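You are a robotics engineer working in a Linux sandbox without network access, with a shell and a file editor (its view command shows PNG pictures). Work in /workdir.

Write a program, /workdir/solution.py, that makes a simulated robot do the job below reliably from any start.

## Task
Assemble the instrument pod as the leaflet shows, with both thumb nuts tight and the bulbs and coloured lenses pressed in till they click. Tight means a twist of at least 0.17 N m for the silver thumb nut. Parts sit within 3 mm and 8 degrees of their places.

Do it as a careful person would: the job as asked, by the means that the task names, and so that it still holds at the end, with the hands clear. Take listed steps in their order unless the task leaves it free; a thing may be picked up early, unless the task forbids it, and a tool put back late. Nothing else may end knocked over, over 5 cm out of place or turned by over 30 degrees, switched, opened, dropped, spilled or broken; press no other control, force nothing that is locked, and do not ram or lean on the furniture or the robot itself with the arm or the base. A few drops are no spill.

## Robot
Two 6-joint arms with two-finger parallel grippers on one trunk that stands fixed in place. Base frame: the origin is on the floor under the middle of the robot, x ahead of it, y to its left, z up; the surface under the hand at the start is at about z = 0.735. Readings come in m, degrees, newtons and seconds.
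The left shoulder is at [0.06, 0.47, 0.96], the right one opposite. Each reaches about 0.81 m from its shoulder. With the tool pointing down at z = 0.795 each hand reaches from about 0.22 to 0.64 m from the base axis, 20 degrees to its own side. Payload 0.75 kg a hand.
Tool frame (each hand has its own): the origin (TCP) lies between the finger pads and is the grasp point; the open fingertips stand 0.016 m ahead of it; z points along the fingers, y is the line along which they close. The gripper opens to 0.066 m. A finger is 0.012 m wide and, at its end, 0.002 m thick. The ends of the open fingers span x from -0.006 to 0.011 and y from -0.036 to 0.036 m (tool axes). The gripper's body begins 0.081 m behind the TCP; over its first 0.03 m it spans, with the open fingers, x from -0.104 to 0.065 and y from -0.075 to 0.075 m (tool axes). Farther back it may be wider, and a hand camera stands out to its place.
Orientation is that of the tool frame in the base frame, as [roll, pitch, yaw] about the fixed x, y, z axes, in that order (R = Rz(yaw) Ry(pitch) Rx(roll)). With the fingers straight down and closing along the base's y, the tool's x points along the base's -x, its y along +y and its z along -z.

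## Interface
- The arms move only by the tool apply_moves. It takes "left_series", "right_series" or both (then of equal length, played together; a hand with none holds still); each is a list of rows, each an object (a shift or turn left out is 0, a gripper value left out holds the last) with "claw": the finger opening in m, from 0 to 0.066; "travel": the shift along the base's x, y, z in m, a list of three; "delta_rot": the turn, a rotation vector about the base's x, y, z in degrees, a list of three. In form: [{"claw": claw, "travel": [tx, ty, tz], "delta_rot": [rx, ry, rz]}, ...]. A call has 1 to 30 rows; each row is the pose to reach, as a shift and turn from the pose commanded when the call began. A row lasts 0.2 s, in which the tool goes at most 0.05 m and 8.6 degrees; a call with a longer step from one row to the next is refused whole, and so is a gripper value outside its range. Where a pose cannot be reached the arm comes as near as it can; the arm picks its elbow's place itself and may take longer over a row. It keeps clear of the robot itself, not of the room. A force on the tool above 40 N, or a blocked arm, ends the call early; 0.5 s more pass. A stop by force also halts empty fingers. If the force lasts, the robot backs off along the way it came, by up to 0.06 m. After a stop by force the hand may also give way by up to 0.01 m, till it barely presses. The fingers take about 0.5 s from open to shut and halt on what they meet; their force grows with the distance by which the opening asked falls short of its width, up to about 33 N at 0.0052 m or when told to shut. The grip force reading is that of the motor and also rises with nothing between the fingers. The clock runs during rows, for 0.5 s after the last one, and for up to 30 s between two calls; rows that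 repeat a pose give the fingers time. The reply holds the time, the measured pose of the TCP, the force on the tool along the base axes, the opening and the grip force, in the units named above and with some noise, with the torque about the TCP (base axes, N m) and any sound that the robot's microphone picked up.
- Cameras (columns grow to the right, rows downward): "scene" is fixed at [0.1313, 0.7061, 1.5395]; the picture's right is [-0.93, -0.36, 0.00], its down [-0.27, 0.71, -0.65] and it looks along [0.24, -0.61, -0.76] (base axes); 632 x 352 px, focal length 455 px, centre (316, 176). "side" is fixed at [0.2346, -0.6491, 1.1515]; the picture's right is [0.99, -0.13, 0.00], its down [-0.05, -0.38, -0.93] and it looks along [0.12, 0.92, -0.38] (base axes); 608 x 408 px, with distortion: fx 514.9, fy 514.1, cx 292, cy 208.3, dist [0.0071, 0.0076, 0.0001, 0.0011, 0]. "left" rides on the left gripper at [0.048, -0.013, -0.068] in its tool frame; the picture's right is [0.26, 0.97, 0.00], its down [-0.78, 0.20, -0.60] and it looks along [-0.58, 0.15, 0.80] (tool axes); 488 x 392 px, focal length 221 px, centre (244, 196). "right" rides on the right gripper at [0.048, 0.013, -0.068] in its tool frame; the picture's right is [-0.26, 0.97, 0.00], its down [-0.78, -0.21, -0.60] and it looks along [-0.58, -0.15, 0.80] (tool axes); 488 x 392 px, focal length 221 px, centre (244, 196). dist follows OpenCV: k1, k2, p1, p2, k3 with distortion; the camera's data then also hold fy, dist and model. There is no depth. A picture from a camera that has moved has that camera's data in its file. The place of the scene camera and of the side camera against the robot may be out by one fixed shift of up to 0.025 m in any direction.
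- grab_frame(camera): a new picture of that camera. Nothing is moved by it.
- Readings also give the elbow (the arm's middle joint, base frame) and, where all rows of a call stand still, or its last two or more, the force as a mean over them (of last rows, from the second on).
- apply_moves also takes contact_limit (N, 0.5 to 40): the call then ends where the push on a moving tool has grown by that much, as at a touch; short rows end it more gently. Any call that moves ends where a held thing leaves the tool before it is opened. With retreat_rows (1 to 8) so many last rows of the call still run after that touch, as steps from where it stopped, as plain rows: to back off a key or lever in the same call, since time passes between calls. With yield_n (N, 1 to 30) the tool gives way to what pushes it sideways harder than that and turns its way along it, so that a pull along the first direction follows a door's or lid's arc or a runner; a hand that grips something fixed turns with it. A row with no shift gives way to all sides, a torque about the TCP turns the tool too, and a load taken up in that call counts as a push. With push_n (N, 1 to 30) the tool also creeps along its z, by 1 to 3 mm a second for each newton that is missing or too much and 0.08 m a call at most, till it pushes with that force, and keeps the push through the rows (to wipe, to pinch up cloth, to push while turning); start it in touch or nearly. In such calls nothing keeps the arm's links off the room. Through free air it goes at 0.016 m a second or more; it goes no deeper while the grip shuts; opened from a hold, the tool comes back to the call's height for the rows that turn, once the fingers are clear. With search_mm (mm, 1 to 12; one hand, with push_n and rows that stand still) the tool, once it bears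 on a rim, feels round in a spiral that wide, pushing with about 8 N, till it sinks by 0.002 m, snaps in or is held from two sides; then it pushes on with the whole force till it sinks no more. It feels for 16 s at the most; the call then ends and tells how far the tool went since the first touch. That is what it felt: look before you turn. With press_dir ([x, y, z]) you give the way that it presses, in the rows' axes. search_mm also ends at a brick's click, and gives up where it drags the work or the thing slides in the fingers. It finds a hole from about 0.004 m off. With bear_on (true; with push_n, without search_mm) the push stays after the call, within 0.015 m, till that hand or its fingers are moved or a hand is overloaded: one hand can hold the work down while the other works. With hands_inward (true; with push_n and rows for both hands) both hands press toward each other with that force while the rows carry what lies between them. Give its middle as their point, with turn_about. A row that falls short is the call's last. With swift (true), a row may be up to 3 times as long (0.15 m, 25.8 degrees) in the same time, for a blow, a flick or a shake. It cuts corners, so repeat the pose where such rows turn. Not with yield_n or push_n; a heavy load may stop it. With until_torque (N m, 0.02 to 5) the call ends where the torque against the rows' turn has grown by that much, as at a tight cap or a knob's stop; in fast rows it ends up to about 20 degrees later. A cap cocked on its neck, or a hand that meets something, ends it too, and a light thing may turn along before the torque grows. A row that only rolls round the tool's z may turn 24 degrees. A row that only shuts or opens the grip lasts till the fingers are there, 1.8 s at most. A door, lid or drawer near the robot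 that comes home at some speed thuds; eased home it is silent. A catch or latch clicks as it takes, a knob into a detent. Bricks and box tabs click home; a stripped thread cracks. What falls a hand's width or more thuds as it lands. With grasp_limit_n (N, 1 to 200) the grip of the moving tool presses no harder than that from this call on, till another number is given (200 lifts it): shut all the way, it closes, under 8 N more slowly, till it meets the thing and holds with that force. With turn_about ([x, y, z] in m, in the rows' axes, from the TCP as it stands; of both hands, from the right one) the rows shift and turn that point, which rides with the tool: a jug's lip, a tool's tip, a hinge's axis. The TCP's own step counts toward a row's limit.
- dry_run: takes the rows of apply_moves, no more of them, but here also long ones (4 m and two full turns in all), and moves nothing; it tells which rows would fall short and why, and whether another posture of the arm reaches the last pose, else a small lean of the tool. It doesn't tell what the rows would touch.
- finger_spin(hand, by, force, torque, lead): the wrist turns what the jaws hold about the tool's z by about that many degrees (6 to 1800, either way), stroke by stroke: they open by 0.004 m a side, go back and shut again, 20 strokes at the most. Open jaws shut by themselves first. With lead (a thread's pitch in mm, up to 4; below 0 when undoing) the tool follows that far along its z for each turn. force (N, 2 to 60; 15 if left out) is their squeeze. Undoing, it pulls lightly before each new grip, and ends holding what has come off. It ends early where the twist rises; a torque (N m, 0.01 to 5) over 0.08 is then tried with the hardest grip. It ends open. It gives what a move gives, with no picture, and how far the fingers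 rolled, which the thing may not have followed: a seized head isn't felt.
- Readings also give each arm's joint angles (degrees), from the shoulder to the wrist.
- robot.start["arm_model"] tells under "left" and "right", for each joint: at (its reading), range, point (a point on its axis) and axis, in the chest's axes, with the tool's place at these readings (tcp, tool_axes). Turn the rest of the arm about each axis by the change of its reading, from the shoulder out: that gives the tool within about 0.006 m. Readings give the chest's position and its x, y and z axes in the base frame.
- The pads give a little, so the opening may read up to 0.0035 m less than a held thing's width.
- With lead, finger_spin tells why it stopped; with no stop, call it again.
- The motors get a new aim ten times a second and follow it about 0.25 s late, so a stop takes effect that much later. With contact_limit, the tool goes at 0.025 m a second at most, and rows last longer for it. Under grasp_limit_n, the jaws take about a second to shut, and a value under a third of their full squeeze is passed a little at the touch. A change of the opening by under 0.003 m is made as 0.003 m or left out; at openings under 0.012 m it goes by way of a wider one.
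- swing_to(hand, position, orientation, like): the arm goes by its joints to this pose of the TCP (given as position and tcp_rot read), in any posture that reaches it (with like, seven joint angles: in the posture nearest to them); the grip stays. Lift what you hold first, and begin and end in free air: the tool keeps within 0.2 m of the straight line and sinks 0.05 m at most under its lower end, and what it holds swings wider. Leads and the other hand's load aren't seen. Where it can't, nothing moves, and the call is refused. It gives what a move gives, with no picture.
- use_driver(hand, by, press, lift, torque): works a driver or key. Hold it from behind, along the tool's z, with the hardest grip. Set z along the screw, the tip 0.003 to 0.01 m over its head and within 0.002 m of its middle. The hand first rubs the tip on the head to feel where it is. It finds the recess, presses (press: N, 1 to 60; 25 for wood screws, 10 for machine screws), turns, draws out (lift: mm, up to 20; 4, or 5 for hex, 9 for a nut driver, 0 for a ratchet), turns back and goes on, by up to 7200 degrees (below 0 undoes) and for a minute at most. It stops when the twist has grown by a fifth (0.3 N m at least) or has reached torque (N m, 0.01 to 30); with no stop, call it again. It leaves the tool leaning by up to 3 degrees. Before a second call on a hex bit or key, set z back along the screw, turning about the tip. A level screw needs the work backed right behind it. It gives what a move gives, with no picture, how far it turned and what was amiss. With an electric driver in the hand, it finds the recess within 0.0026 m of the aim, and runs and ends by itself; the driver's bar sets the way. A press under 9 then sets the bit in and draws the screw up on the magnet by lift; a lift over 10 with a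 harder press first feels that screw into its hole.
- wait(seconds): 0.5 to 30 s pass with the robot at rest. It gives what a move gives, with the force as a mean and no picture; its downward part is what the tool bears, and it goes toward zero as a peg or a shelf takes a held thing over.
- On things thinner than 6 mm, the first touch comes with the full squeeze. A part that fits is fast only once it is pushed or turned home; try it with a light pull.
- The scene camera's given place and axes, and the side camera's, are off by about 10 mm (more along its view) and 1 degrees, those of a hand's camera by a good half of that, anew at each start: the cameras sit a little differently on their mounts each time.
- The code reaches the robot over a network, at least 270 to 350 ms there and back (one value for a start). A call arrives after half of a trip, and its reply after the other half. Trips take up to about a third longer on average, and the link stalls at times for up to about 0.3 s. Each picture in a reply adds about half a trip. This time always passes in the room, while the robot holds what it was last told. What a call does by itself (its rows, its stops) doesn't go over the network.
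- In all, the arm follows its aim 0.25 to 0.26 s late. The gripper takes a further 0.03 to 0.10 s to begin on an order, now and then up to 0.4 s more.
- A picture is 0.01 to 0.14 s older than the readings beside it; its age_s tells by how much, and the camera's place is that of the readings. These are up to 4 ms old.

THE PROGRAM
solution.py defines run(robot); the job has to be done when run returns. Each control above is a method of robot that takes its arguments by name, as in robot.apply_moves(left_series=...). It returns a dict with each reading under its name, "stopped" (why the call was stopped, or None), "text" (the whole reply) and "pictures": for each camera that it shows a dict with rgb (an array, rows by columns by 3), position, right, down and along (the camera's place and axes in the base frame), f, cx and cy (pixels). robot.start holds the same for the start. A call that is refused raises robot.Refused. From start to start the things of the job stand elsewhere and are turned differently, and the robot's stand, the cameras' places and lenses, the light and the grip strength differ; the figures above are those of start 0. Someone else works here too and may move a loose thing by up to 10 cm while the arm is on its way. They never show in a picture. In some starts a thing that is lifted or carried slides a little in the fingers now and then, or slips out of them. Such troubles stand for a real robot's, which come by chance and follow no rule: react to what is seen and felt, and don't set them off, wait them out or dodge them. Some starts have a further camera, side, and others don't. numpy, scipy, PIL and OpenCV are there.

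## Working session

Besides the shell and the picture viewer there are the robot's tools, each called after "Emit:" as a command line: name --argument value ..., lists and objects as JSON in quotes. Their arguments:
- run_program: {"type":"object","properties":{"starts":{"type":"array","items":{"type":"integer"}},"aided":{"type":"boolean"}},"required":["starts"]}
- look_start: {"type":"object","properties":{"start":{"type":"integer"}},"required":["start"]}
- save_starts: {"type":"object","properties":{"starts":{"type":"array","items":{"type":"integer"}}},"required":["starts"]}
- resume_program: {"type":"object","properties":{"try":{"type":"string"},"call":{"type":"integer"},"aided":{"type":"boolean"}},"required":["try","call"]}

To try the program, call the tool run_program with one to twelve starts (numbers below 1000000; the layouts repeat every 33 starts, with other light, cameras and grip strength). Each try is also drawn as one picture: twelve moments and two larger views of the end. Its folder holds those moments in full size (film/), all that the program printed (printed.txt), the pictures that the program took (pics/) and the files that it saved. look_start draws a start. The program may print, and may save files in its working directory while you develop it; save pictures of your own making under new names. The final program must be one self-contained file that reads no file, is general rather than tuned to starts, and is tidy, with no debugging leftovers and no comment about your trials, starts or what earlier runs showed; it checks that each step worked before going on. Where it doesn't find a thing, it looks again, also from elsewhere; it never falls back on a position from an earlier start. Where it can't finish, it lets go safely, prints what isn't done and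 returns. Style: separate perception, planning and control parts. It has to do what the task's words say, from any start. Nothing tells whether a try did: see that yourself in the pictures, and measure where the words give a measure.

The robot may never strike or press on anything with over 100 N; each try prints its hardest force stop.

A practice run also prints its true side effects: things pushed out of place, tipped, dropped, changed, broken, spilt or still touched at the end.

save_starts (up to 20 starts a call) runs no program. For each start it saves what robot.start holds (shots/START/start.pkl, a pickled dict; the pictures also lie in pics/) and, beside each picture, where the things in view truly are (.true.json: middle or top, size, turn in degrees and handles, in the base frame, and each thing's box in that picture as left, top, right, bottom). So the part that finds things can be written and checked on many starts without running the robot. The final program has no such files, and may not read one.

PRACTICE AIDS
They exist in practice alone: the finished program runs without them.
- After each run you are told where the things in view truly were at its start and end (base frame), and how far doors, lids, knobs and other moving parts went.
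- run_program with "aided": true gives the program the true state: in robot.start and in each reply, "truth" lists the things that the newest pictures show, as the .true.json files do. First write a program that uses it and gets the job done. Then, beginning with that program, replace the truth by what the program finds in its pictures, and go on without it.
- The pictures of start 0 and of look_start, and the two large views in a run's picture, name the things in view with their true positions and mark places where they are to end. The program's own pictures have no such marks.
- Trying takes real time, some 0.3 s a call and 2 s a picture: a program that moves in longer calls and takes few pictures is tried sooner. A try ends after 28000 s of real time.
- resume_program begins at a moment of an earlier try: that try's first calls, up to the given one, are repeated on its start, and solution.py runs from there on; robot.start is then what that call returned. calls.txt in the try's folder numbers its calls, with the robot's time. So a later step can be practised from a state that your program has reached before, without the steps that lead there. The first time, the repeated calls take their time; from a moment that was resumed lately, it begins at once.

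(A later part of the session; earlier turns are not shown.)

```bash
cd /workdir && cat src/e_parts.py
```

```text
# ======================================================================================
# Perception: the loose parts. A part's frame has its origin at the end that goes in first and its
# z along its axis; a gauge's x points to its key.
# ======================================================================================

WOOD = np.array([170.0, 138, 98])


def excess(rgb, channel):
    """How far one colour channel stands above the two others."""
    return (rgb[..., channel] - np.delete(rgb, channel, -1).max(-1)) / (rgb[..., channel] + 20)


def neutral(rgb):
    return ramp(abs(warmth(rgb) - 0.045), 0.16, 0.09) * ramp(excess(rgb, 1), 0.15, 0.05)


TINTS = {
    "red": lambda rgb: ramp(excess(rgb, 0), 0.33, 0.48),
    "green": lambda rgb: ramp(excess(rgb, 1), 0.12, 0.28),
    "blue": lambda rgb: ramp(excess(rgb, 2), 0.22, 0.33),
    "brass": lambda rgb: ramp((rgb[..., 1] - rgb[..., 2]) / (rgb[..., 1] + 20), 0.32, 0.45),
    "teal": lambda rgb: ramp((rgb[..., 1] - rgb[..., 0]) / (rgb[..., 1] + 20), 0.27, 0.4) * ramp(excess(rgb, 2), 0.14, 0.07),
    "grey": lambda rgb: neutral(rgb) * ramp(rgb @ LIGHT, 30, 70),
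    "pale": lambda rgb: neutral(rgb) * ramp(rgb.min(-1), 95, 135),
    "black": lambda rgb: ramp(rgb.max(-1), 105, 80) * ramp(abs(warmth(rgb)), 0.2, 0.12),
}


@dataclass
class Solid:
    """A convex piece of a part."""
    corners: np.ndarray
    tint: str = None
    planes: np.ndarray = None

    def __post_init__(self):
        if self.planes is None:
            self.planes = faces(self.corners)

    def moved(self, T):
        return Solid(carry(T, self.corners), self.tint, self.planes @ inv(T))

    def hides(self, points, eye):
        """Whether the solid lies between each point and the eye."""
        height = points @ self.planes[:, :3].T + self.planes[:, 3] + 0.05 * MM
        rate = (eye - points) @ self.planes[:, :3].T
        t = -height / np.where(abs(rate) < 1e-9, 1e-9, rate)
        return np.where(rate < 0, t, 0).max(1) < np.where(rate >= 0, t, 1).min(1)

    def skin(self, step):
        """Points spread over the surface."""
        points = []
        for a, b, c in self.corners[ConvexHull(self.corners).simplices]:
            n = int(max(np.linalg.norm(b - a), np.linalg.norm(c - a), np.linalg.norm(c - b)) / step * 1.5) + 1
            u, v = np.triu_indices(n + 1)
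            points.append(a + np.outer(u / n, b - a) + np.outer((v - u) / n, c - a))
        points = np.vstack(points)
        return points[np.unique(np.round(points / step), axis=0, return_index=True)[1]]


def slab(tint, *layers):
    """A solid from outlines (mm), each given with its height."""
    return Solid(np.vstack([np.c_[outline[0], np.full(len(outline[0]), z)] for z, outline in layers]) * MM, tint)


def lathe(tint, *profile):
    """A round solid from its profile of (height, radius) in mm."""
    return slab(tint, *((z, circle(0, 0, r * 1.003, 32)) for z, r in profile))


def finger_solids(opening):
    return [Solid(corners) for corners in finger_corners(opening)]


def unscreened(view, edges, screens):
    for screen in screens:
        edges = edges.only(~screen.hides(edges.points, view.eye))
    return edges


def outline_edges(view, solid, others, alike, reach):
    """A solid's outline as the camera sees it past the others, and not against those that look alike.

    Its contrast is taken from the picture.
    """
    ring = cv2.convexHull(view.project(solid.corners).astype(np.float32), returnPoints=False)[:, 0]
    corners = solid.corners[np.r_[ring, ring[0]]]
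    run = np.r_[0, np.linalg.norm(np.diff(view.project(corners), axis=0), axis=1).cumsum()]
    at = np.linspace(0, run[-1], int(np.clip(run[-1] / 2, 12, 70)), endpoint=False) + 1e-3
    k = np.clip(np.searchsorted(run, at) - 1, 0, len(ring) - 1)
    along = corners[k + 1] - corners[k]
    points = corners[k] + along * ((at - run[k]) / np.maximum(run[k + 1] - run[k], 1e-6))[:, None]
    normals = unit(np.cross(along, view.eye - points))
    depth = ((points - solid.corners.mean(0)) * normals).sum(1, keepdims=True)
    normals *= np.sign(depth)
    aside = (reach + 1) * view.local(points)[:, 2:] / view.focal
    within, beyond = points - normals * np.minimum(aside, abs(depth)), points + normals * aside
    inner, outer = view.colours(view.project(np.array([within, beyond])))
    hue = unit(inner + outer)
    mix = unit(inner - outer - 0.6 * hue * ((inner - outer) * hue).sum(1, keepdims=True))
    clear = np.ones(len(at), bool)
    for other in alike:
        clear &= ~other.hides(2 * (points + 0.5 * MM * normals) - view.eye, view.eye)
    return unscreened(view, Edges(points, unit(along), normals, mix, np.zeros(len(at))).only(clear), others)


@dataclass(eq=False)
class Kind:
    """What a part looks like: its solids, the tint by which it is spotted, and the marks on its top and bottom."""
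    name: str
    tint: str
    solids: list
    marks: Edges = None
    under_marks: Edges = None
    needle: tuple = None
    outlined: bool = True
    banded: bool = False

    def __post_init__(self):
        self.corners = np.vstack([s.corners for s in self.solids])
        self.skin = np.vstack([s.skin(3.5 * MM) for s in self.solids])
        self.hull = np.vstack([self.corners[::2], self.skin[::1 + len(self.skin) // 60]])
        self.height = self.corners[:, 2].max()
        self.radius = max(s.corners[:, 1].max() for s in self.solids)
        self.middle = self.height / 2 * Z
        self.keyed = self.needle is not None or not self.outlined
        self.lying = shift(self.radius * Z) @ turn(1, np.pi / 2) @ shift(-self.middle)

    @cached_property
    def probes(self):
        """A few points just under the surface of each solid."""
        step = max(self.radius, self.height / 2) / 3
        return [(s.tint, s.skin(step) - 0.6 * MM * unit(s.skin(step) - s.corners.mean(0))) for s in self.solids]

    def edges(self, view, pose, reach, screens=()):
        solids, parts = [s.moved(pose) for s in self.solids] if self.outlined else [], []
        for solid in solids:
            others = [s for s in solids if s is not solid]
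            parts.append(outline_edges(view, solid, [*others, *screens], [] if self.banded else others, reach))
        for marks, up in ((self.marks, pose[:3, 2]), (self.under_marks, -pose[:3, 2])):
            if marks:
                marks = marks.moved(pose)
                rays = unit(view.eye - marks.points)
                plain = (rays @ up > 0.3) & ((marks.facing <= 0) | ((rays * marks.normals).sum(1) > 0.3))
                parts.append(unscreened(view, marks.only(plain), screens))
        return joined(parts)

    def fit(self, views, pose, prior, reaches=(4, 3, 2, 2), screens=()):
        return fit_shape(views, lambda view, T, reach: self.edges(view, T, reach, screens), pose, prior, reaches,
                         self.middle)


def lens_kind(tint):
    return Kind(tint + " lens", tint, [lathe(tint, (0, 3.2), (1.5, 4.25), (7, 4.25)),
                                       lathe(tint, (7, 6.3), (14.5, 6.05), (16.7, 5.2), (17.8, 3.3))])


def gauge_kind(name, body, angle, length):
    needle = joined([line_edges((3, 0.6 * side, DIAL), (length, 0.6 * side, DIAL), side * Y, RED, length)
                     for side in (1, -1)])
    solids = [lathe("grey", (0, body), (28.8, body)), lathe("grey", (28.8, body + 2), (31.1, body + 2)),
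              lathe("pale", (31.1, body - 2.9), (34.8, body - 2.9)),
              Solid(box_corners((body - 1, body + 4.3), (-3, 3), (5.5, 13.5)), "black")]
    hub = flat_edges(circle(0, 0, 1.9, 10), DIAL + 0.5, -LIGHT)
    return Kind(name, "pale", solids, needle.moved(turn(2, angle)) + hub, needle=(angle, length))


DIAL = 33.8
BULB = Kind("bulb", "pale", [lathe("brass", (0, 2.3), (2, 3.7), (7.5, 3.75)), lathe("grey", (7.5, 6), (15.6, 6)),
                             lathe("pale", (16.4, 5), (23.5, 5), (26.7, 2.8))], banded=True)
LENSES = {tint: lens_kind(tint) for tint in COLLARS}
NUT = Kind("thumb nut", "pale", [lathe("grey", (0, 8.7), (2.2, 8.7)), lathe("grey", (2.2, 12), (11.9, 12))],
           flat_edges(circle(0, 0, 12, 30), 11.9, LIGHT, 1) + flat_edges(circle(0, 0, 3.1, 20), 11.9, -LIGHT),
           flat_edges(circle(0, 0, 3.1, 20), 0, -LIGHT))
GAUGES = (gauge_kind("speedometer", 26.9, 125 * DEG, 19), gauge_kind("fuel gauge", 17.8, 60 * DEG, 11))
FASCIA = Kind("fascia", "teal", [slab("teal", *((z, rounded_box(*POD_OUTLINE, 8)) for z in (0, FASCIA_TOP))),
                                 slab("black", *((z, rounded_box(*BAR, 4, 20)) for z in (FASCIA_TOP, BAR_TOP)))],
              FASCIA_EDGES, outlined=False)


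@dataclass(eq=False)
class Part:
    """A part, its pose, whether it rests level, and its pose in the pod's frame once it has been fitted."""
    kind: Kind
    pose: np.ndarray
    steady: bool = True
    seat: np.ndarray = None

    @property
    def middle(self):
        return carry(self.pose, self.kind.middle)

    @property
    def solids(self):
        return [s.moved(self.pose) for s in self.kind.solids]


# ======================================================================================
# Perception: finding the parts
# ======================================================================================

WORK_AREA = Grid((-0.21, 0.245), (-0.43, 0.43), 0.002)


def masked(view, solids):
    return View(view.rgb, view.focal, view.centre, view.pose, view.hidden | silhouette(view, [s.corners for s in solids], 1))


def spots(views, kind, count):
    """The likeliest places of a kind of part: where its tint stands out from what is around."""
    large = kind.radius > 0.015
    image = mosaic(views, WORK_AREA, 0.028 if large else 0.003, lambda rgb: TINTS[kind.tint](rgb)[..., None])[..., 0]
    width = (0.55 * kind.radius if large else 0.005) / WORK_AREA.step
    score = cv2.GaussianBlur(image, (0, 0), width) - cv2.GaussianBlur(image, (0, 0), 2.5 * width)
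    found = []
    while len(found) < count and score.max() > 0.05:
        row, column = np.unravel_index(score.argmax(), score.shape)
        cv2.circle(score, (int(column), int(row)), int(3.5 * width), 0, -1)
        found.append(np.r_[WORK_AREA.place(row, column), 0])
    return found


def best_views(views, point, count):
    """The views that show a place most sharply and in full."""
    ring = point + np.c_[circle(0, 0, 0.015, 8)[0], np.zeros(8)]
    rays = np.array([v.eye - point for v in views])
    merit = [v.sees(ring).mean() ** 3 for v in views] * np.maximum(unit(rays)[:, 2] - 0.4, 0) / (rays ** 2).sum(1)
    return [views[k] for k in np.argsort(-merit)[:count] if merit[k] > 0.1 * merit.max()]


def attitudes(kind):
    """The turns in which a part may lie, and whether each is one in which it rests on a level top."""
    if kind.keyed:
        tilts = {0: True, 9: False, 17: False, 90: True}
    elif kind is NUT:
        tilts = {0: True, 90: True, 180: True, **{t: False for t in (25, 50, 68, 112, 130, 155)}}
    else:
        tilts = {90: True, 180: True, 0: True, 65: False, 115: False}
    turns = [(turn(2, yaw * DEG) @ turn(1, tilt * DEG), steady) for tilt, steady in tilts.items()
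             for yaw in (range(0, 360, 15 if steady else 30) if tilt % 180 else [0])]
    return np.array([T for T, _ in turns]), np.array([steady for _, steady in turns])


def tint_share(views, kind, poses):
    """For each pose, how much of the part falls on the right tints in the pictures."""
    totals, counts = np.zeros((2, len(kind.probes), len(poses)))
    for total, count, (tint, probes) in zip(totals, counts, kind.probes):
        points = placed(poses, probes)
        for view in views:
            seen = view.sees(points)
            total += (TINTS[tint](view.colours(view.project(points))) * seen).sum(1)
            count += 0.7 * seen.sum(1) + 0.3 * len(probes)
    return totals.sum(0) / counts.sum(0) * (1 if kind.keyed else ramp((totals / counts).min(0), -0.2, 0.3))


def isolation(views, kind, pose):
    """How little of the part's tint there is right around it in the pictures."""
    shares = []
    for view in views:
        inner, outer = (silhouette(view, [carry(pose, kind.corners)], grow) for grow in (2, 6))
        around = view.rgb[outer & ~inner & ~view.hidden]
        shares.append(TINTS[kind.tint](around).mean() if len(around) else 0)
    return ramp(np.mean(shares), 0.75, 0.1)


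def needle_turn(views, kind, pose):
    """How far a gauge is turned about its axis from the given pose, by its red needle."""
    angle, length = kind.needle
    turns = np.arange(-180, 180, 2) * DEG
    rays = turn(2, angle + turns)[:, None, :3, 0] * np.linspace(3, length, 12)[:, None] + DIAL * Z
    points = carry(pose, rays * MM)
    redness = sum((v.colours(v.project(points)) @ RED) * v.sees(points) for v in views)
    return turns[gaussian_filter1d(np.sort(redness)[:, :8].mean(1), 1, mode="wrap").argmax()]


def settled(kind, poses, floor):
    """The poses raised or lowered until the part just touches the floor."""
    points = placed(poses, kind.hull)
    return shift((floor(points) - points[..., 2]).max(1, keepdims=True) * Z) @ poses


def resting_prior(steady):
    return spread([4 * MM, 4 * MM, (0.1 if steady else 4) * MM], np.array([0.5, 0.5, 15]) * DEG if steady else 15 * DEG)


@dataclass
class Sighting:
    pose: np.ndarray
    steady: bool
    score: float


def refine(views, kind, pose, steady):
    """Fits a resting part's edges from a pose that is nearly right, and scores the result from 0 to 1."""
    if kind is FASCIA:
        fit = kind.fit(views, pose, resting_prior(steady), (10, 7, 5, 3, 2, 2))
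        return Sighting(fit.pose, steady, fit.share - 0.05 * (not steady))
    fit = kind.fit(views, pose, resting_prior(steady), (6, 4, 3, 2, 2))
    if kind.needle:
        fit = kind.fit(views, fit.pose @ turn(2, needle_turn(views, kind, fit.pose)), resting_prior(steady))
    score = np.sqrt(fit.share * tint_share(views, kind, fit.pose[None])[0]) * isolation(views, kind, fit.pose)
    return Sighting(fit.pose, steady, score - 0.05 * (not steady))


def recognise(views, kind, spot, floor, tries=4):
    """The pose near a spot in which a part best explains the pictures."""
    turns, steady = attitudes(kind)
    poses = shift(spot) @ turns @ shift(-kind.middle)
    for step in (max(4 * MM, kind.radius / 4), 1.5 * MM):
        moves = shift([(x, y, 0) for x in np.arange(-2, 3) * step for y in np.arange(-2, 3) * step])
        tried = settled(kind, (moves[None] @ poses[:, None]).reshape(-1, 4, 4), floor)
        shares = tint_share(views, kind, tried).reshape(len(poses), -1)
        poses, share = tried.reshape(len(poses), -1, 4, 4)[np.arange(len(poses)), shares.argmax(1)], shares.max(1)
    share, found = share - 0.04 * ~steady + (kind is NUT) * (abs(turns[:, 2, 2]) > 0.99), []
    while len(found) < tries and share.max() > 0.3:
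        k = share.argmax()
        found.append(refine(views, kind, poses[k], steady[k]))
        alike = turns[:, :3, 2] @ turns[k, :3, 2] > np.cos((12 if kind.keyed else 35) * DEG)
        share[alike & (steady == steady[k])] = 0
    return max(found, key=lambda s: s.score, default=Sighting(poses[0], True, 0))


def find_fascia(views):
    def pattern(p):
        d = box_distance(p, *POD_OUTLINE)
        holes = [np.hypot(p[..., 0], p[..., 1] - y * MM) < r * MM for y, r in FASCIA_HOLES]
        plate = (d < 0) & ~np.any([*holes, box_distance(p, *BAR) < 0], 0)
        return np.where(plate, 1.0, -1.0 * (d < 12))

    grid = Grid(WORK_AREA.x, WORK_AREA.y, 0.003)
    image = mosaic(views, grid, FASCIA_TOP * MM, lambda rgb: 2 * TINTS["teal"](rgb)[..., None] - 1)[..., 0]
    _, pose = best_placement(image, grid, pattern, 0.135, np.arange(0, 360, 4) * DEG)
    views = best_views(views, pose[:3, 3], 4) or views
    return max((refine(views, FASCIA, pose @ turn(2, yaw), steady) for yaw in (0, np.pi) for steady in (True, False)),
               key=lambda s: s.score)


def rough_pod(views, covered):
    """The pod's pose to within a few millimetres, by its dark back or by the fascia that covers it."""
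    if covered:
        tint, height = "teal", COVER * MM
    else:
        tint, height = "black", 0.01
    grid = Grid((-0.16, 0.18), (-0.26, 0.26), 0.003)
    image = mosaic(views, grid, height, lambda rgb: 2 * TINTS[tint](rgb)[..., None] - 1)[..., 0]

    def pattern(p):
        d = box_distance(p, *POD_OUTLINE)
        return np.where(d < 0, 1.0, -1.5 * (d < 15))

    return best_placement(image, grid, pattern, 0.135, np.arange(-45, 46, 3) * DEG)[1]


def find_parts(views, kind, count, floor):
    """Up to count parts of a kind, the surest first."""
    if kind is FASCIA:
        found = [find_fascia(views)]
    else:
        close = [(spot, best_views(views, spot, 3)) for spot in spots(views, kind, count + 5)]
        found = [recognise(near, kind, spot, floor, 4 if kind is NUT else 2) for spot, near in close if near]
    parts = []
    for sighting in sorted(found, key=lambda s: -s.score):
        part = Part(kind, sighting.pose, sighting.steady)
        if sighting.score > 0.45 and all(np.linalg.norm(part.middle - p.middle) > 1.6 * kind.radius for p in parts):
            parts.append(part)
    return parts[:count]


class Scene:
    """What is known of the pod and the parts."""
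    POD_BOX = slab("black", *((z, rounded_box(*POD_OUTLINE, 8)) for z in (0, POD_RIM)))

    def __init__(self):
        self.pod = self.pod_as_seen = np.eye(4)
        self.parts = []

    def fitted(self, *kinds):
        return [p for p in self.parts if p.seat is not None and (not kinds or p.kind in kinds)]

    def loose(self, *kinds):
        return [p for p in self.parts if p.seat is None and (not kinds or p.kind in kinds)]

    def floor_for(self, part=None):
        """A function that gives the height at which a part would come to rest over some points."""
        tops = [(shift(np.array([x, y, 0]) * MM), (0, 0, *RACK_HALF), 10) for x, y, _ in RACKS]
        tops.append((self.pod, POD_OUTLINE, POD_FLOOR))
        for other in (p for p in self.parts if p is not part):
            if other.kind is FASCIA:
                tops += [(other.pose, POD_OUTLINE, FASCIA_TOP), (other.pose, BAR, BAR_TOP)]
            elif other.kind in GAUGES and other.seat is not None:
                tops.append((other.pose, (0, 0, *[other.kind.radius / MM] * 3), other.kind.height / MM))

        def floor(points):
            height = floor_height(points)
            for pose, outline, top in tops:
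                over = box_distance(carry(inv(pose), points), *outline) < -1
                height = np.where(over, np.maximum(height, pose[2, 3] + top * MM), height)
            return height

        return floor

    def pod_edges(self, view, pose, _=None):
        """The edges of the pod, or of the fascia on it, that the fitted parts don't hide from a camera."""
        covers = self.fitted(FASCIA)
        edges = FASCIA_EDGES.moved(covers[0].seat) if covers else POD_EDGES
        screens = [s.moved(pose @ p.seat) for p in self.fitted(*((NUT, *LENSES.values()) if covers else ()))
                   for s in p.kind.solids]
        return unscreened(view, from_above(view, edges.moved(pose)), screens)

    def dials_in_place(self, view):
        """Checks the pod's place by the gauges' dials, all that shows of it through the holes of a held fascia."""
        if not self.fitted(*GAUGES):
            return True
        dials = joined([(p.kind.marks + flat_edges(circle(0, 0, p.kind.radius / MM - 5.2, 40), DIAL + 0.7, LIGHT))
                        .moved(p.seat) for p in self.fitted(*GAUGES)])
        fit = fit_shape([view], rigid(dials), self.pod, spread([5 * MM, 5 * MM, 0.3 * MM], 0.2 * DEG), (9, 6, 4, 3, 2))
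        return fit.expected < 20 or (fit.share > 0.45 and np.linalg.norm(gap(self.pod, fit.pose)[:2]) < 6 * MM)

    def shows_pod(self, view):
        """How many of the pod's edge samples the view takes in."""
        return view.sees(self.pod_edges(view, self.pod).points).sum()

    def see_pod(self, views, guess=None):
        """Updates the pod's pose if the pictures show it. As seen, it carries the errors of the arm that saw it."""
        prior = spread([5 * MM, 5 * MM, MM], [0.3 * DEG, 0.3 * DEG, 3 * DEG])
        fit = fit_shape(views, self.pod_edges, self.pod if guess is None else guess, prior, (12, 8, 6, 4, 3, 2, 2))
        if fit.share < 0.55 or fit.good < 30:
            return False
        self.pod, self.pod_as_seen = level([*fit.pose[:2, 3], 0], yaw_of(fit.pose)), fit.pose
        for part in self.fitted():
            part.pose = self.pod @ part.seat
        return True

    def take_stock(self, views, wanted, inside_pod=False):
        """Finds loose parts until there are as many of each kind as wanted, if the pictures show them."""
        known = [s for p in self.parts if not (inside_pod and p.kind is FASCIA) for s in p.solids]
        views = [masked(v, known + ([] if inside_pod else [self.POD_BOX.moved(self.pod)])) for v in views]
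        for kind, count in wanted.items():
            missing = count - sum(p.kind is kind for p in self.parts)
            found = find_parts(views, kind, missing, self.floor_for()) if missing else []
            self.parts += found
            views = [masked(v, [s for p in found for s in p.solids]) for v in views] if found else views


def see_held(view, mount, held, grasped, opening):
    """Fits a held part's pose in the tool frame. It may have slid between the fingers, or more rarely turned.

    One picture tells little of a small part's distance, which therefore stays near that at which it was grasped.
    """
    view, fingers = View(view.rgb, view.focal, view.centre, mount), finger_solids(opening)
    kind, spin = held.kind, np.r_[0, 0, 0, held.pose[:3, 2]] * 2 * DEG

    def fit(slide, metres, degrees, reaches):
        scatter = np.diag(np.r_[np.multiply(metres, MM), np.multiply(degrees, DEG)] ** 2) + np.outer(spin, spin)
        return kind.fit([view], shift(slide * MM) @ held.pose, np.linalg.inv(scatter), reaches, fingers)

    best = fit(0 * Z, (1.5, 0.5, 1), (0.3, 0.3, 0.3), (4, 3, 2, 2))
    if best.share < 0.8:
        far = (9, 7, 5, 4, 3, 2, 2)
        others = [(fit(slide, (4, 1, 4), (0.3, 0.3, 0.3), far), 0.08) for slide in (0 * Z, 4 * Z, 3 * X, -3 * X)]
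        others.append((fit(0 * Z, (4, 1, 4), (3, 8, 3), far), 0.2))
        best = max((best, 0), *others, key=lambda option: option[0].share - option[1]
                   - 15 * np.linalg.norm(carry(option[0].pose, kind.middle) - held.middle))[0]
    middle = carry(best.pose, kind.middle)
    ray = unit(middle - view.eye)
    doubt = 1 / (1 + (kind.radius / 0.012) ** 2)
    best.pose = shift(doubt * ((carry(grasped, kind.middle) - middle) @ ray) * ray) @ best.pose
    return best


def hidden_by_hand(view, opening, held):
    """Mask of what the fingers and the held part hide from a camera that is posed in the tool frame."""
    mask = silhouette(view, [solid.corners for solid in held.solids] if held else [], 4)
    if held and held.kind is FASCIA:
        holes = [np.c_[circle(0, y, r - 2.5, 24)[0], np.full(24, FASCIA_TOP)] * MM for y, r in FASCIA_HOLES]
        mask &= ~silhouette(view, [carry(held.pose, hole) for hole in holes])
    return mask | silhouette(view, finger_corners(opening), 4)


def stands_at(view, kind, pose):
    """Whether a bulb or a lens shows its tint where the pose puts its head. Highlights may cover half of it."""
    ring = circle(0, 0, 3.5, 12)[0] * MM
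    points = carry(pose, np.vstack([np.c_[ring, np.full(12, kind.height - drop * MM)] for drop in (2.5, 7)]))[None]
    return (TINTS[kind.tint](view.colours(view.project(points))) * view.sees(points)).mean() > 0.45
```

```bash
cd /workdir && cat src/a_geometry.py; cat x4.py x6.py devkit.py build.py
```

```text
import itertools
import re
from dataclasses import dataclass
from functools import cached_property

import cv2
import numpy as np
from scipy.ndimage import gaussian_filter1d
from scipy.spatial import ConvexHull, cKDTree
from scipy.spatial.distance import cdist
from scipy.spatial.transform import Rotation

MM = 1e-3
DEG = np.pi / 180
X, Y, Z = np.eye(3)


class Failed(Exception):
    """A step did not work and cannot be carried on as it stands."""


class Refused(Failed):
    """The robot refused a call, and nothing moved."""


# ======================================================================================
# Geometry. A pose is a 4 x 4 matrix; most functions also take stacks of them.
# ======================================================================================

def turn(axis, angle):
    """Pose that turns about coordinate axis 0, 1 or 2."""
    angle = np.asarray(angle, float)
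    i, j = (axis + 1) % 3, (axis + 2) % 3
    T = np.tile(np.eye(4), angle.shape + (1, 1))
    T[..., i, i] = T[..., j, j] = np.cos(angle)
    T[..., j, i] = np.sin(angle)
    T[..., i, j] = -np.sin(angle)
    return T


def shift(p):
    p = np.asarray(p, float)
    T = np.tile(np.eye(4), p.shape[:-1] + (1, 1))
    T[..., :3, 3] = p
    return T


def twist(x, centre=(0, 0, 0)):
    """Pose that turns by the rotation vector x[3:] about a centre and shifts by x[:3]."""
    T = np.eye(4)
    T[:3, :3] = Rotation.from_rotvec(x[3:]).as_matrix()
    T[:3, 3] = x[:3] + np.asarray(centre) - T[:3, :3] @ centre
    return T


def untwist(T, centre=(0, 0, 0)):
    """Inverse of twist."""
    return np.r_[carry(T, centre) - centre, Rotation.from_matrix(T[:3, :3]).as_rotvec()]


def gap(A, B):
    """Shift and rotation vector that lead from pose A to pose B."""
    return untwist(B @ inv(A), A[:3, 3])


def blend(A, B, t):
    return twist(gap(A, B) * t, A[:3, 3]) @ A


def inv(T):
    out = np.array(T, float)
    out[..., :3, :3] = np.swapaxes(T[..., :3, :3], -1, -2)
    out[..., :3, 3] = -(out[..., :3, :3] @ T[..., :3, 3:])[..., 0]
    return out


def carry(T, points):
    return np.asarray(points, float) @ T[:3, :3].T + T[:3, 3]


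def placed(poses, points):
    """The points as each of many poses carries them."""
    return points @ np.swapaxes(poses[..., :3, :3], -1, -2) + poses[..., None, :3, 3]


def unit(v):
    return v / np.maximum(np.linalg.norm(v, axis=-1, keepdims=True), 1e-12)


def wrap(angle):
    return (angle + np.pi) % (2 * np.pi) - np.pi


def yaw_of(T):
    return np.arctan2(T[1, 0], T[0, 0])


def level(p, yaw):
    return shift(p) @ turn(2, yaw)


def tool_pose(p, yaw, tilt):
    """Fingers down at p; a positive tilt leans them toward the heading yaw, camera underneath."""
    return shift(p) @ turn(2, yaw) @ turn(1, np.pi - np.asarray(tilt))


# ======================================================================================
# Arm model
# ======================================================================================

SIDE = {"left": 1, "right": -1}
UPPER_ARM = np.array([0.05955, 0, 0.3])
FOREARM = 0.3
WRIST_TO_TCP = 0.1997
JOINT_AXES = (2, 1, 1, 2, 1, 2)
JOINT_LIMITS = np.array([[-175, 175], [-104, 70], [2, 178], [-175, 175], [-105, 126], [-175, 175]]) * DEG
READ_INDEX = [0, 1, 3, 4, 5, 6]
READ_SIGN = {"left": np.array([-1, 1, 1, -1, 1, -1]), "right": np.ones(6)}
MAX_OPENING = 0.066


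def shoulder(hand):
    return np.array([0.06, 0.47 * SIDE[hand], 0.96])


def joint_frames(hand, q):
    """The frames of the six joints and of the tool."""
    links = (shoulder(hand), 0 * Z, UPPER_ARM, FOREARM * Z, 0 * Z, 0 * Z)
    T, frames = np.eye(4), []
    for j in range(6):
        T = T @ shift(links[j]) @ turn(JOINT_AXES[j], q[..., j])
        frames.append(T)
    return frames + [T @ shift(WRIST_TO_TCP * Z)]


def forward(hand, q):
    return joint_frames(hand, q)[-1]


def jacobian(hand, q, point=None):
    """Motion of a point on the tool (the TCP by default) and turn of the tool for each joint."""
    frames = joint_frames(hand, q)
    point = frames[-1][:3, 3] if point is None else point
    axes = np.array([F[:3, a] for F, a in zip(frames, JOINT_AXES)])
    origins = np.array([F[:3, 3] for F in frames[:6]])
    return np.hstack([np.cross(axes, point - origins), axes]).T


def inverse(hand, T, bend=1):
    """Joint angles with the elbow up and the wrist bent to the given side; NaN if out of reach."""
    w = T[..., :3, 3] - WRIST_TO_TCP * T[..., :3, 2] - shoulder(hand)
    upper, crank = np.linalg.norm(UPPER_ARM), np.arctan2(UPPER_ARM[0], UPPER_ARM[2])
    c = ((w ** 2).sum(-1) - upper ** 2 - FOREARM ** 2) / (2 * upper * FOREARM)
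    elbow = np.arccos(np.where(abs(c) <= 1, c, np.nan))
    q0 = np.arctan2(w[..., 1], w[..., 0])
    q1 = (np.arctan2(np.hypot(w[..., 0], w[..., 1]), w[..., 2])
          - np.arctan2(FOREARM * np.sin(elbow), upper + FOREARM * c) - crank)
    q2 = elbow + crank
    M = inv(turn(2, q0) @ turn(1, q1 + q2)) @ T
    q3 = np.arctan2(bend * M[..., 1, 2], bend * M[..., 0, 2])
    q4 = bend * np.arccos(np.clip(M[..., 2, 2], -1, 1))
    q5 = np.arctan2(bend * M[..., 2, 1], -bend * M[..., 2, 0])
    return np.stack([q0, q1, q2, q3, q4, q5], -1)


def weight_levers(hand, q):
    """Levers (m) of the arm's weight about the joints: at the elbow, the wrist and the TCP."""
    frames = joint_frames(hand, q)

    def lever(j, k):
        arm = frames[k][..., :3, 3] - frames[j][..., :3, 3]
        return -(np.cross(arm, Z) * frames[j][..., :3, JOINT_AXES[j]]).sum(-1)

    return np.stack([lever(1, 2), lever(1, 3), lever(2, 3), lever(3, 6), lever(4, 6)], -1)


def read_pose(reply, hand):
    T = shift(reply[hand + "_position"])
    T[:3, :3] = Rotation.from_euler("xyz", reply[hand + "_tcp_rot"], degrees=True).as_matrix()
    return T


def read_joints(reply, hand):
    """The rounded joint readings, sharpened with the finer readings of the TCP and the elbow."""
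    q = np.array(reply[hand + "_joint angles"])[READ_INDEX] * READ_SIGN[hand] * DEG
    frames = joint_frames(hand, q)
    elbow = frames[2][:3, 3]
    A = np.vstack([jacobian(hand, q), jacobian(hand, q, elbow)[:3] * [1, 1, 0, 0, 0, 0], np.eye(6)])
    b = np.r_[gap(frames[-1], read_pose(reply, hand)), reply[hand + "_elbow"] - elbow, np.zeros(6)]
    noise = np.repeat([5e-5, 6e-4, 7e-5, 6e-4], [3, 3, 3, 6])
    return q + np.linalg.lstsq(A / noise[:, None], b / noise, rcond=None)[0]
def wrap_(owner,name,before=None,after=None):
    f=getattr(owner,name) if not isinstance(owner,dict) else owner[name]
    def g(*a,**k):
        if before: before(*a,**k)
        try: r=f(*a,**k)
        except Failed as e:
            if name in('plan','inspect','enter','fit','tighten'): log('  FAILED in',name,e)
            raise
        if after: after(r,*a,**k)
        return r
    if isinstance(owner,dict): owner[name]=g
    else: setattr(owner,name,g)
G=globals();ST={}
def fmt(x,n=1): return '['+' '.join('%.*f'%(n,v) for v in np.ravel(x))+']'
def tell(name):
    spy=ST['spy']
    if not any('board' in t['name'] for t in spy.things.values()) or not spy.find('pod back'): return
    pod=spy.find('pod back')[0];W=inv(level([*pod[0][:2],0],pod[1]+90*DEG))
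    log('  truth',*['%s %s t%s y%.0f;'%(t['name'].split()[-1],fmt(carry(W,p)/MM,0),t['tilt'],wrap(y+yaw_of(W)+90*DEG)/DEG) for p,y,t in spy.find(name.split()[-1] if 'lens' not in name and 'gauge' not in name else name.split()[0],True) if np.linalg.norm(carry(W,p)[:2]*[2,1])<.14 and kind_of(t['name'])],'pod',fmt(pod[0][:2]/MM,0),'%.0f'%(pod[1]/DEG+90))
def tilts(tr,K): return '%.0f/%.0f'%tuple(np.arccos(np.clip(-T[2,2],-1,1))/DEG*np.sign(-T[2,0]+1e-6) for T in(tr.start@tr.grip.approach,tr.goal@tr.grip.tool))+(' MAKESHIFT %.1f w%.0f skew%.0f'%(tr.grip.taking,tr.grip.width/MM,np.linalg.norm(gap(tr.grip.tool,tr.grip.approach)[3:])/DEG) if tr.grip.taking else '')+' roll%.0f'%(np.arcsin((tr.start@tr.grip.approach)[2,1])/DEG)
wrap_(G,'calibrate',after=lambda r,arm,s:(log('calibrated',arm.hand,len(r),fmt(np.linalg.norm(arm.calibration.errors(arm.calibration.x),axis=1),0)),ST.setdefault('survey',[]).extend(pack(v,h=arm.hand) for v in r)))
wrap_(Scene,'take_stock',after=lambda r,s,*a:log('stock',*['%s%s t%.0f'%(p.kind.name[:5],fmt(p.middle/MM,0),np.arccos(np.clip(p.pose[2,2],-1,1))/DEG) for p in s.loose()]))
_fs=fit_shape
def fit_shape(views,edges_for,pose,*a):
    f=_fs(views,edges_for,pose,*a);ST['fit']=(f,edges_for,pose,views);return f
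def pod_seen(r,s,views,*a):
    f,ef,p,_=ST['fit'];mark(ef(views[-1],f.pose,2).points);log('  pod %.2f/%d'%(f.share,f.good),fmt(gap(p,f.pose)/U6))
wrap_(Scene,'see_pod',after=pod_seen)
def dials_seen(r,s,view):
    f,ef,p,_=ST['fit'];log('  dials',r,'%.2f/%d'%(f.share,f.good),fmt(gap(p,f.pose)/U6))
wrap_(Scene,'dials_in_place',after=dials_seen)
_refine=refine
def refine(views,kind,pose,steady):
    s=_refine(views,kind,pose,steady);ST.setdefault('ref',[]).append(s)
    if sys._getframe(1).f_code.co_name=='sits': mark(kind.edges(views[-1],s.pose,2).points);log('  sits score %.2f'%s.score,fmt(untwist(s.pose@inv(pose),carry(pose,kind.middle))/U6))
    return s
_kf=Kind.fit
def kf(kind,views,pose,*a):
    f=_kf(kind,views,pose,*a);by=sys._getframe(1).f_code.co_name
    if by in('pick','tighten') and len(views)==1: mark(kind.edges(views[-1],f.pose,2).points);log('  %s share %.2f'%(by,f.share),fmt(untwist(f.pose@inv(pose),carry(pose,kind.middle))/U6))
    return f
Kind.fit=kf
wrap_(Assembly,'sits',after=lambda r,job,v,part:(log('  sits',r),tell(part.kind.name)))
def inspected(r,b,arm,part):
    for k,v in enumerate(r): mark(part.kind.edges(v,part.pose,2).points,k-len(r))
    log('  inspect',part.kind.name,arm.hand,fmt(part.middle/MM,0),*['%.2f/t%.0f%s'%(s.score,np.arccos(np.clip(s.pose[2,2],-1,1))/DEG,'' if s.steady else 'u') for s in sorted(ST['ref'],key=lambda s:-s.score)[:5]],'views',len(r))
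wrap_(Bench,'inspect',before=lambda *a:ST.update(ref=[]),after=inspected)
def held_seen(f,view,mount,held,grasped,opening):
    w=View(view.rgb,view.focal,view.centre,mount);mark(carry(view.pose@inv(mount),held.kind.edges(w,f.pose,2,finger_solids(opening)).points))
    log('  held %.2f/%d'%(f.share,f.good),fmt(untwist(f.pose@inv(held.pose),held.middle)/U6),'open %.1f'%(opening/MM))
wrap_(G,'see_held',after=held_seen)
wrap_(Bench,'pick',before=lambda b,p,tr,v:log('PICK',p.kind.name,b.arms[tr.hand].hand,'final' if tr.final else 'relay',tilts(tr,p.kind),'cost %.1f open %.0f/%.0f'%(tr.cost,tr.opening/MM,tr.release/MM)))
wrap_(Bench,'plan');wrap_(Assembly,'enter');wrap_(Assembly,'fit',before=lambda b,s:log('SEAT',s.kind.name,s.place))
wrap_(Arm,'settle',after=lambda r,arm,goal,*a,**k:log('  settle',fmt(gap(goal,arm.pose)/U6)))
wrap_(Arm,'push',after=lambda r,arm,pose,a,b:log('  push %.0f'%b,fmt(gap(pose,arm.pose)/U6),fmt(arm.link.reply[arm.hand+'_ft_force'],0)))
wrap_(Assembly,'descend',after=lambda r,b,arm,*a:(log('  height %.1f'%r),arm.look(),tell(arm.held.kind.name)))
wrap_(Bench,'lose',before=lambda b,p:log('LOSE',p.kind.name,fmt(p.middle/MM,0)))
wrap_(G,'plan_teamwork',after=lambda t,*a:log('TEAM',t.hand,t.lean,t.half,fmt(carry(t.brace,FINGERTIPS)/MM,0)));wrap_(Assembly,'tighten');wrap_(Assembly,'thumb',before=lambda *a:log('THUMB'))
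def print(*a): log('PRINT',*a)
exec(open('/workdir/x6.py').read())
KINDS={k.name:k for k in STOCK}
def checkpoint(job,n):
    return dict(n=n,call=len(CALLS),reply={k:v for k,v in job.link.reply.items() if k!='pictures'},arms=[(a.calibration.x,a.calibration.rough_base,a.calibration.nominal_mount,a.white_balance,a.aim,a.parked) for a in job.arms],pod=job.scene.pod,parts=[(p.kind.name,p.pose,p.steady,p.seat) for p in job.scene.parts])
def restore(spy,ck):
    job=Assembly.__new__(Assembly);job.link=Link(spy);job.link.reply=ck['reply'];job.scene=Scene();job.scene.pod=job.scene.pod_as_seen=ck['pod'];job.arms=[]
    job.scene.parts=[Part(KINDS[n],*r) for n,*r in ck['parts']];CALLS.extend([('',{},{})]*ck['call'])
    for h,(x,rb,nm,wb,aim,parked) in zip(SIDE,ck['arms']):
        a=Arm.__new__(Arm);a.link,a.hand,a.calibration,a.white_balance,a.aim,a.held,a.parked=job.link,h,Calibration(h,nm,rb),wb,aim,None,parked;a.calibration.x=x;a.grasp=None;job.arms.append(a)
    return job
def run(robot):
    spy=ST['spy']=Spy(robot);CK=[]
    if RESUME: ck=[c for c in pickle.load(open('/workdir/runs/%s/V.pkl'%RESUME[0],'rb'))['CK'] if c['n']==RESUME[1]][0];job=restore(spy,ck)
    else: job=Assembly(spy)
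    def save(): dump(CK=CK,survey=ST.get('survey'),things=[(t['name'],p,y,t) for p,y,t in spy.find('')] if spy.things and not RESUME else [],cal=[(a.calibration.x,a.calibration.rough_base,a.calibration.nominal_mount) for a in job.arms],scene=(job.scene.pod,[(p.kind.name,p.pose,p.steady,p.seat) for p in job.scene.parts]))
    try:
        if not RESUME: job.survey()
        for n,seat in enumerate(SEATS):
            if n in SKIPS.get(START,SKIP) or (RESUME and n<ck['n']): continue
            CK.append(checkpoint(job,n));log('CK',n)
            try:
                part=persist(TRIES,lambda _: job.fit(seat))
                if seat.kind is NUT: persist(2,lambda _: job.tighten(part))
                save()
            except Failed as e:
                log('GAVE UP',n,e)
                if n==5: break
        for arm in job.arms: arm.park()
    except Exception: log(traceback.format_exc()[-900:])
    log('END cpu %.0f wall %.0f mem %d'%(time.process_time(),time.time()-T0,__import__('resource').getrusage(0).ru_maxrss/1e3),'fitted',len(job.scene.fitted()));save()
T0=time.time();STRIP=();import os;START=int(os.getcwd().split('start')[-1]);RESUME=None;SKIP=();SKIPS={};TRIES=3
def nut_yaw(arm,what):
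    R=arm.link.reply;h=arm.hand;t=R[h+'_ft_torque'];T=arm.pose;w=arm.opening/MM;arm.look();spy=ST['spy'];pod=spy.find('pod back')[0]
    ns=spy.find('nut',True)
    if not ns: log('  NUT',what,'not seen');return
    n=min(ns,key=lambda n:np.linalg.norm(n[0]-arm.pose[:3,3]));y=wrap(n[1]-pod[1])/DEG
    log('  NUT',what,'hand %.1f z %.1f'%(np.arctan2(T[1,1],T[0,1])/DEG,T[2,3]/MM),'tq',fmt(t,2),'w %.1f'%w,fmt(R[h+'_ft_force'],0),'| yaw %.0f z %.0f pod %.0f'%(y,n[0][2]/MM,pod[1]/DEG+90),fmt(pod[0][:2]/MM,0));return y
_sweep=Arm.sweep
def sweep(arm,poses,push=0.,**o):
    r=_sweep(arm,poses,push,**o)
    if o and AIDED: nut_yaw(arm,'until %.2f %s from %.0f'%(o['until_torque'],'through' if r else 'STOP',np.arctan2(poses[0][1,1],poses[0][0,1])/DEG))
    return r
Arm.sweep=sweep;AIDED=True
_rd=Assembly.run_down
def run_down(job,arm,team,nut):
    _rd(job,arm,team,nut)
    if START in STRIP and len(job.scene.fitted(NUT))>1:
        slow=team.stroke(arm.calibration,nut,28,54)
        for lim in (.3,.45,.6,.8,1.1):
            arm.grip(TURNING_OPENING);arm.line(slow[0]);arm.settle(slow[0],1.2*MM);arm.grip(0);nut_yaw(arm,'gripped');arm.sweep(slow[1:],2,until_torque=lim)
Assembly.run_down=run_down
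import pickle,time,traceback,re,sys
np.set_printoptions(precision=2,suppress=True,linewidth=190)
U6=np.repeat([MM,DEG],3)
L=open('log.txt','w');CALLS=[];VIEWS=[];FITS=[];NOW=[0.]
_print=print
def log(*a): _print('[%d %.0fs]'%(len(CALLS),NOW[0]),*a,file=L,flush=True)
def extra(r): return [l for l in r['text'].split('\n') if l and not re.match(r'(t:|left_|right_|chest|\w+ joints allow)',l)]
class Spy:
    "wraps the robot: remembers the truth and logs the calls"
    def __init__(s,robot):
        s.robot=robot;s.start=robot.start;s.Refused=robot.Refused;s.things={};s.last=[];s.note(robot.start)
    def note(s,r):
        for t in r.get('truth') or []:
            key=[k for k,o in s.things.items() if o['name']==t['name'] and (('bulb' not in t['name'] and 'nut' not in t['name']) or np.linalg.norm(np.subtract(o['centre'],t['centre']))<.008)]
            s.things[key[0] if key else len(s.things)]=t
        s.last=r.get('truth') or s.last
    def __getattr__(s,k):
        def f(**kw):
            try: r=getattr(s.robot,k)(**kw)
            except s.Refused as e: log('REFUSED',k,e);raise
            s.note(r);CALLS.append((k,kw,{a:b for a,b in r.items() if a not in('pictures',)}));NOW[0]=r.get('t',NOW[0])
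            if k!='grab_frame':
                x=[l for l in extra(r) if not re.match(r'(Done|Moved|stops so far|The arm (went|swung))',l)]
                if x or r['stopped']: log('   >',k,r['stopped'],' | '.join(x)[:300])
            return r
        return f
    def world(s):
        b=[t for t in s.things.values() if 'board' in t['name']][0]
        return inv(level([*b['centre'][:2],.745],(b['yaw']+90)*DEG)@shift([-.02,0,0]))
    def find(s,name,last=False):
        W=s.world();return [(carry(W,t['centre']),t.get('yaw',0)*DEG+yaw_of(W),t) for t in (s.last if last else s.things.values()) if name in t['name']]
def pack(v,**kw): return dict(rgb=cv2.imencode('.jpg',np.clip(v.rgb*.8,0,255).astype(np.uint8),[cv2.IMWRITE_JPEG_QUALITY,98,cv2.IMWRITE_JPEG_SAMPLING_FACTOR,cv2.IMWRITE_JPEG_SAMPLING_FACTOR_444])[1],pose=v.pose.copy(),hidden=None if v.hidden is None else np.packbits(v.hidden),**kw)
_look=Arm.look
def look(arm):
    v=_look(arm);VIEWS.append(pack(v,h=arm.hand,q=arm.q,tool=arm.pose,opening=arm.opening,call=len(CALLS),by=sys._getframe(1).f_code.co_name+'<'+sys._getframe(2).f_code.co_name,held=arm.held and (arm.held.kind.name,arm.held.pose),marks=[],truth=CALLS[-1][2].get('truth')));return v
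Arm.look=look
def mark(points,n=-1): VIEWS[n]['marks'].append(points)
def dump(**kw): pickle.dump(dict(V=VIEWS,calls=CALLS,**kw),open('V.pkl','wb'))
def kind_of(n): return BULB if 'bulb' in n else NUT if 'nut' in n else FASCIA if 'fascia' in n else GAUGES[0] if 'speed' in n else GAUGES[1] if 'fuel' in n else LENSES[n.split()[0]] if 'lens' in n else None
import glob,sys
code=''.join(open(f).read() for f in sorted(glob.glob('/workdir/src/[a-z]_*.py')))
open('/workdir/core.py','w').write(code)
if len(sys.argv)>1: open('/workdir/solution.py','w').write(code if sys.argv[1]=='final' else code+'\n'+open('/workdir/devkit.py').read()+'\n'+open(sys.argv[1]).read()+'\n'.join(sys.argv[2:])+'\n')
```

```bash
cd /workdir && grep -v -E "push|settle|  pod |held " runs/020_start24/log.txt | cut -c1-260 | head -70
```

```text
[28 35s] calibrated left 13 [1 2 1 2 2 4 2 1 3 1 3 3 1]
[55 69s] calibrated right 13 [1 4 2 1 2 3 2 3 6 4 3 2 3]
[55 69s] stock fasci[117 -1 12] t1 speed[98 181 17] t1 fuel [178 270 13] t90 bulb[-95 93 6] t90 bulb[-103 55 6] t90 bulb[-64 314 -4] t90 thumb[156 -210 6] t0 thumb[137 -288 6] t0 green[-56 -338 -4] t90 blue [-86 -193 6] t90 red l[115 -155 6] t90
[55 69s] CK 0
[55 69s] SEAT bulb (25, -8, 4.6)
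[57 102s] REFUSED swing_to it found no way there; nothing moved
[58 107s]    > apply_moves None left hand out of reach, approached as far as the arm can: row 18 (row 18: the arm would meet the robot's body; short by 0.007 m and 1.0 degrees)
[58 107s]   FAILED in inspect the left arm was stopped on its way
[58 107s]   FAILED in fit the left arm was stopped on its way
[58 107s] PRINT Trying again: the left arm was stopped on its way
[58 107s] SEAT bulb (25, -8, 4.6)
[59 113s]    > swing_to stopped (left hand): the arm was blocked (hand on the robot's body); the commanded pose is now the measured one stopped (left hand): the arm was blocked (hand on the robot's body); the commanded pose is now the measured one
[59 113s]   FAILED in inspect the left arm was stopped on its way: stopped (left hand): the arm was blocked (hand on the robot's body); the commanded pose is now the measured one
[59 113s]   FAILED in fit the left arm was stopped on its way: stopped (left hand): the arm was blocked (hand on the robot's body); the commanded pose is now the measured one
[59 113s] PRINT Trying again: the left arm was stopped on its way: stopped (left hand): the arm was blocked (hand on the robot's body); the commanded pose is now the measured one
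[59 113s] SEAT bulb (25, -8, 4.6)
[60 118s]    > swing_to stopped (left hand): the arm was blocked (hand on the robot's body); the commanded pose is now the measured one stopped (left hand): the arm was blocked (hand on the robot's body); the commanded pose is now the measured one
[60 118s]   FAILED in inspect the left arm was stopped on its way: stopped (left hand): the arm was blocked (hand on the robot's body); the commanded pose is now the measured one
[60 118s]   FAILED in fit the left arm was stopped on its way: stopped (left hand): the arm was blocked (hand on the robot's body); the commanded pose is now the measured one
[60 118s] GAVE UP 0 the left arm was stopped on its way: stopped (left hand): the arm was blocked (hand on the robot's body); the commanded pose is now the measured one
[60 118s] CK 1
[60 118s] SEAT bulb (0, -8, 4.6)
[61 122s]    > swing_to stopped (left hand): the arm was blocked (hand on the robot's body); the commanded pose is now the measured one stopped (left hand): the arm was blocked (hand on the robot's body); the commanded pose is now the measured one
[61 122s]   FAILED in inspect the left arm was stopped on its way: stopped (left hand): the arm was blocked (hand on the robot's body); the commanded pose is now the measured one
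[61 122s]   FAILED in fit the left arm was stopped on its way: stopped (left hand): the arm was blocked (hand on the robot's body); the commanded pose is now the measured one
[61 122s] PRINT Trying again: the left arm was stopped on its way: stopped (left hand): the arm was blocked (hand on the robot's body); the commanded pose is now the measured one
[61 122s] SEAT bulb (0, -8, 4.6)
[62 126s]    > swing_to stopped (left hand): the arm was blocked (hand on the robot's body); the commanded pose is now the measured one stopped (left hand): the arm was blocked (hand on the robot's body); the commanded pose is now the measured one
[62 126s]   FAILED in inspect the left arm was stopped on its way: stopped (left hand): the arm was blocked (hand on the robot's body); the commanded pose is now the measured one
[62 126s]   FAILED in fit the left arm was stopped on its way: stopped (left hand): the arm was blocked (hand on the robot's body); the commanded pose is now the measured one
[62 126s] PRINT Trying again: the left arm was stopped on its way: stopped (left hand): the arm was blocked (hand on the robot's body); the commanded pose is now the measured one
[62 126s] SEAT bulb (0, -8, 4.6)
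[63 130s]    > swing_to stopped (left hand): the arm was blocked (hand on the robot's body); the commanded pose is now the measured one stopped (left hand): the arm was blocked (hand on the robot's body); the commanded pose is now the measured one
[63 130s]   FAILED in inspect the left arm was stopped on its way: stopped (left hand): the arm was blocked (hand on the robot's body); the commanded pose is now the measured one
[63 130s]   FAILED in fit the left arm was stopped on its way: stopped (left hand): the arm was blocked (hand on the robot's body); the commanded pose is now the measured one
[63 130s] GAVE UP 1 the left arm was stopped on its way: stopped (left hand): the arm was blocked (hand on the robot's body); the commanded pose is now the measured one
[63 130s] CK 2
[63 130s] SEAT bulb (-25, -8, 4.6)
[64 134s]    > swing_to stopped (left hand): the arm was blocked (hand on the robot's body); the commanded pose is now the measured one stopped (left hand): the arm was blocked (hand on the robot's body); the commanded pose is now the measured one
[64 134s]   FAILED in inspect the left arm was stopped on its way: stopped (left hand): the arm was blocked (hand on the robot's body); the commanded pose is now the measured one
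[64 134s]   FAILED in fit the left arm was stopped on its way: stopped (left hand): the arm was blocked (hand on the robot's body); the commanded pose is now the measured one
[64 134s] PRINT Trying again: the left arm was stopped on its way: stopped (left hand): the arm was blocked (hand on the robot's body); the commanded pose is now the measured one
[64 134s] SEAT bulb (-25, -8, 4.6)
[65 138s]    > swing_to stopped (left hand): the arm was blocked (hand on the robot's body); the commanded pose is now the measured one stopped (left hand): the arm was blocked (hand on the robot's body); the commanded pose is now the measured one
[65 138s]   FAILED in inspect the left arm was stopped on its way: stopped (left hand): the arm was blocked (hand on the robot's body); the commanded pose is now the measured one
[65 138s]   FAILED in fit the left arm was stopped on its way: stopped (left hand): the arm was blocked (hand on the robot's body); the commanded pose is now the measured one
[65 138s] PRINT Trying again: the left arm was stopped on its way: stopped (left hand): the arm was blocked (hand on the robot's body); the commanded pose is now the measured one
[65 138s] SEAT bulb (-25, -8, 4.6)
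[66 141s]    > swing_to stopped (left hand): the arm was blocked (hand on the robot's body); the commanded pose is now the measured one stopped (left hand): the arm was blocked (hand on the robot's body); the commanded pose is now the measured one
[66 141s]   FAILED in inspect the left arm was stopped on its way: stopped (left hand): the arm was blocked (hand on the robot's body); the commanded pose is now the measured one
[66 141s]   FAILED in fit the left arm was stopped on its way: stopped (left hand): the arm was blocked (hand on the robot's body); the commanded pose is now the measured one
[66 141s] GAVE UP 2 the left arm was stopped on its way: stopped (left hand): the arm was blocked (hand on the robot's body); the commanded pose is now the measured one
[66 141s] CK 3
[66 141s] SEAT speedometer (0, 45, 4)
[70 146s]   inspect speedometer left [99 180 17] 0.81/t1 0.81/t1 0.76/t2u 0.75/t2u 0.75/t2u views 2
[71 148s] PICK speedometer left final -1/0 roll0 cost 0.0 open 66/66
[75 155s]   pick share 0.90 [-0.2 -0.3 -0.1 -0.5 0.3 0.6]
[88 177s]   height 0.5
[89 177s]   truth speedometer [1 45 24] t0 y0; pod [1 -1] 0
[97 188s]   sits score 0.84 [-0.0 0.2 -0.7 1.1 1.8 1.7]
[97 188s]   sits True
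[97 188s]   truth speedometer [1 45 21] t0 y1; pod [1 -1] 0
[97 188s] CK 4
[97 188s] SEAT fuel gauge (0, -53, 4)
[97 188s]   FAILED in plan no way was found to bring the fuel gauge to its place
[104 202s]   inspect fuel gauge left [178 273 12] 0.61/t90 0.60/t1 0.58/t90 0.57/t90 0.55/t89 views 3
[105 205s] PICK fuel gauge left final 46/-45 roll11 cost 1.5 open 52/52
[108 210s]   pick share 0.21 [2.6 0.6 -0.0 0.1 -0.1 -4.9]
[109 213s]   FAILED in fit the fuel gauge has moved
[109 213s] PRINT Trying again: the fuel gauge has moved
```

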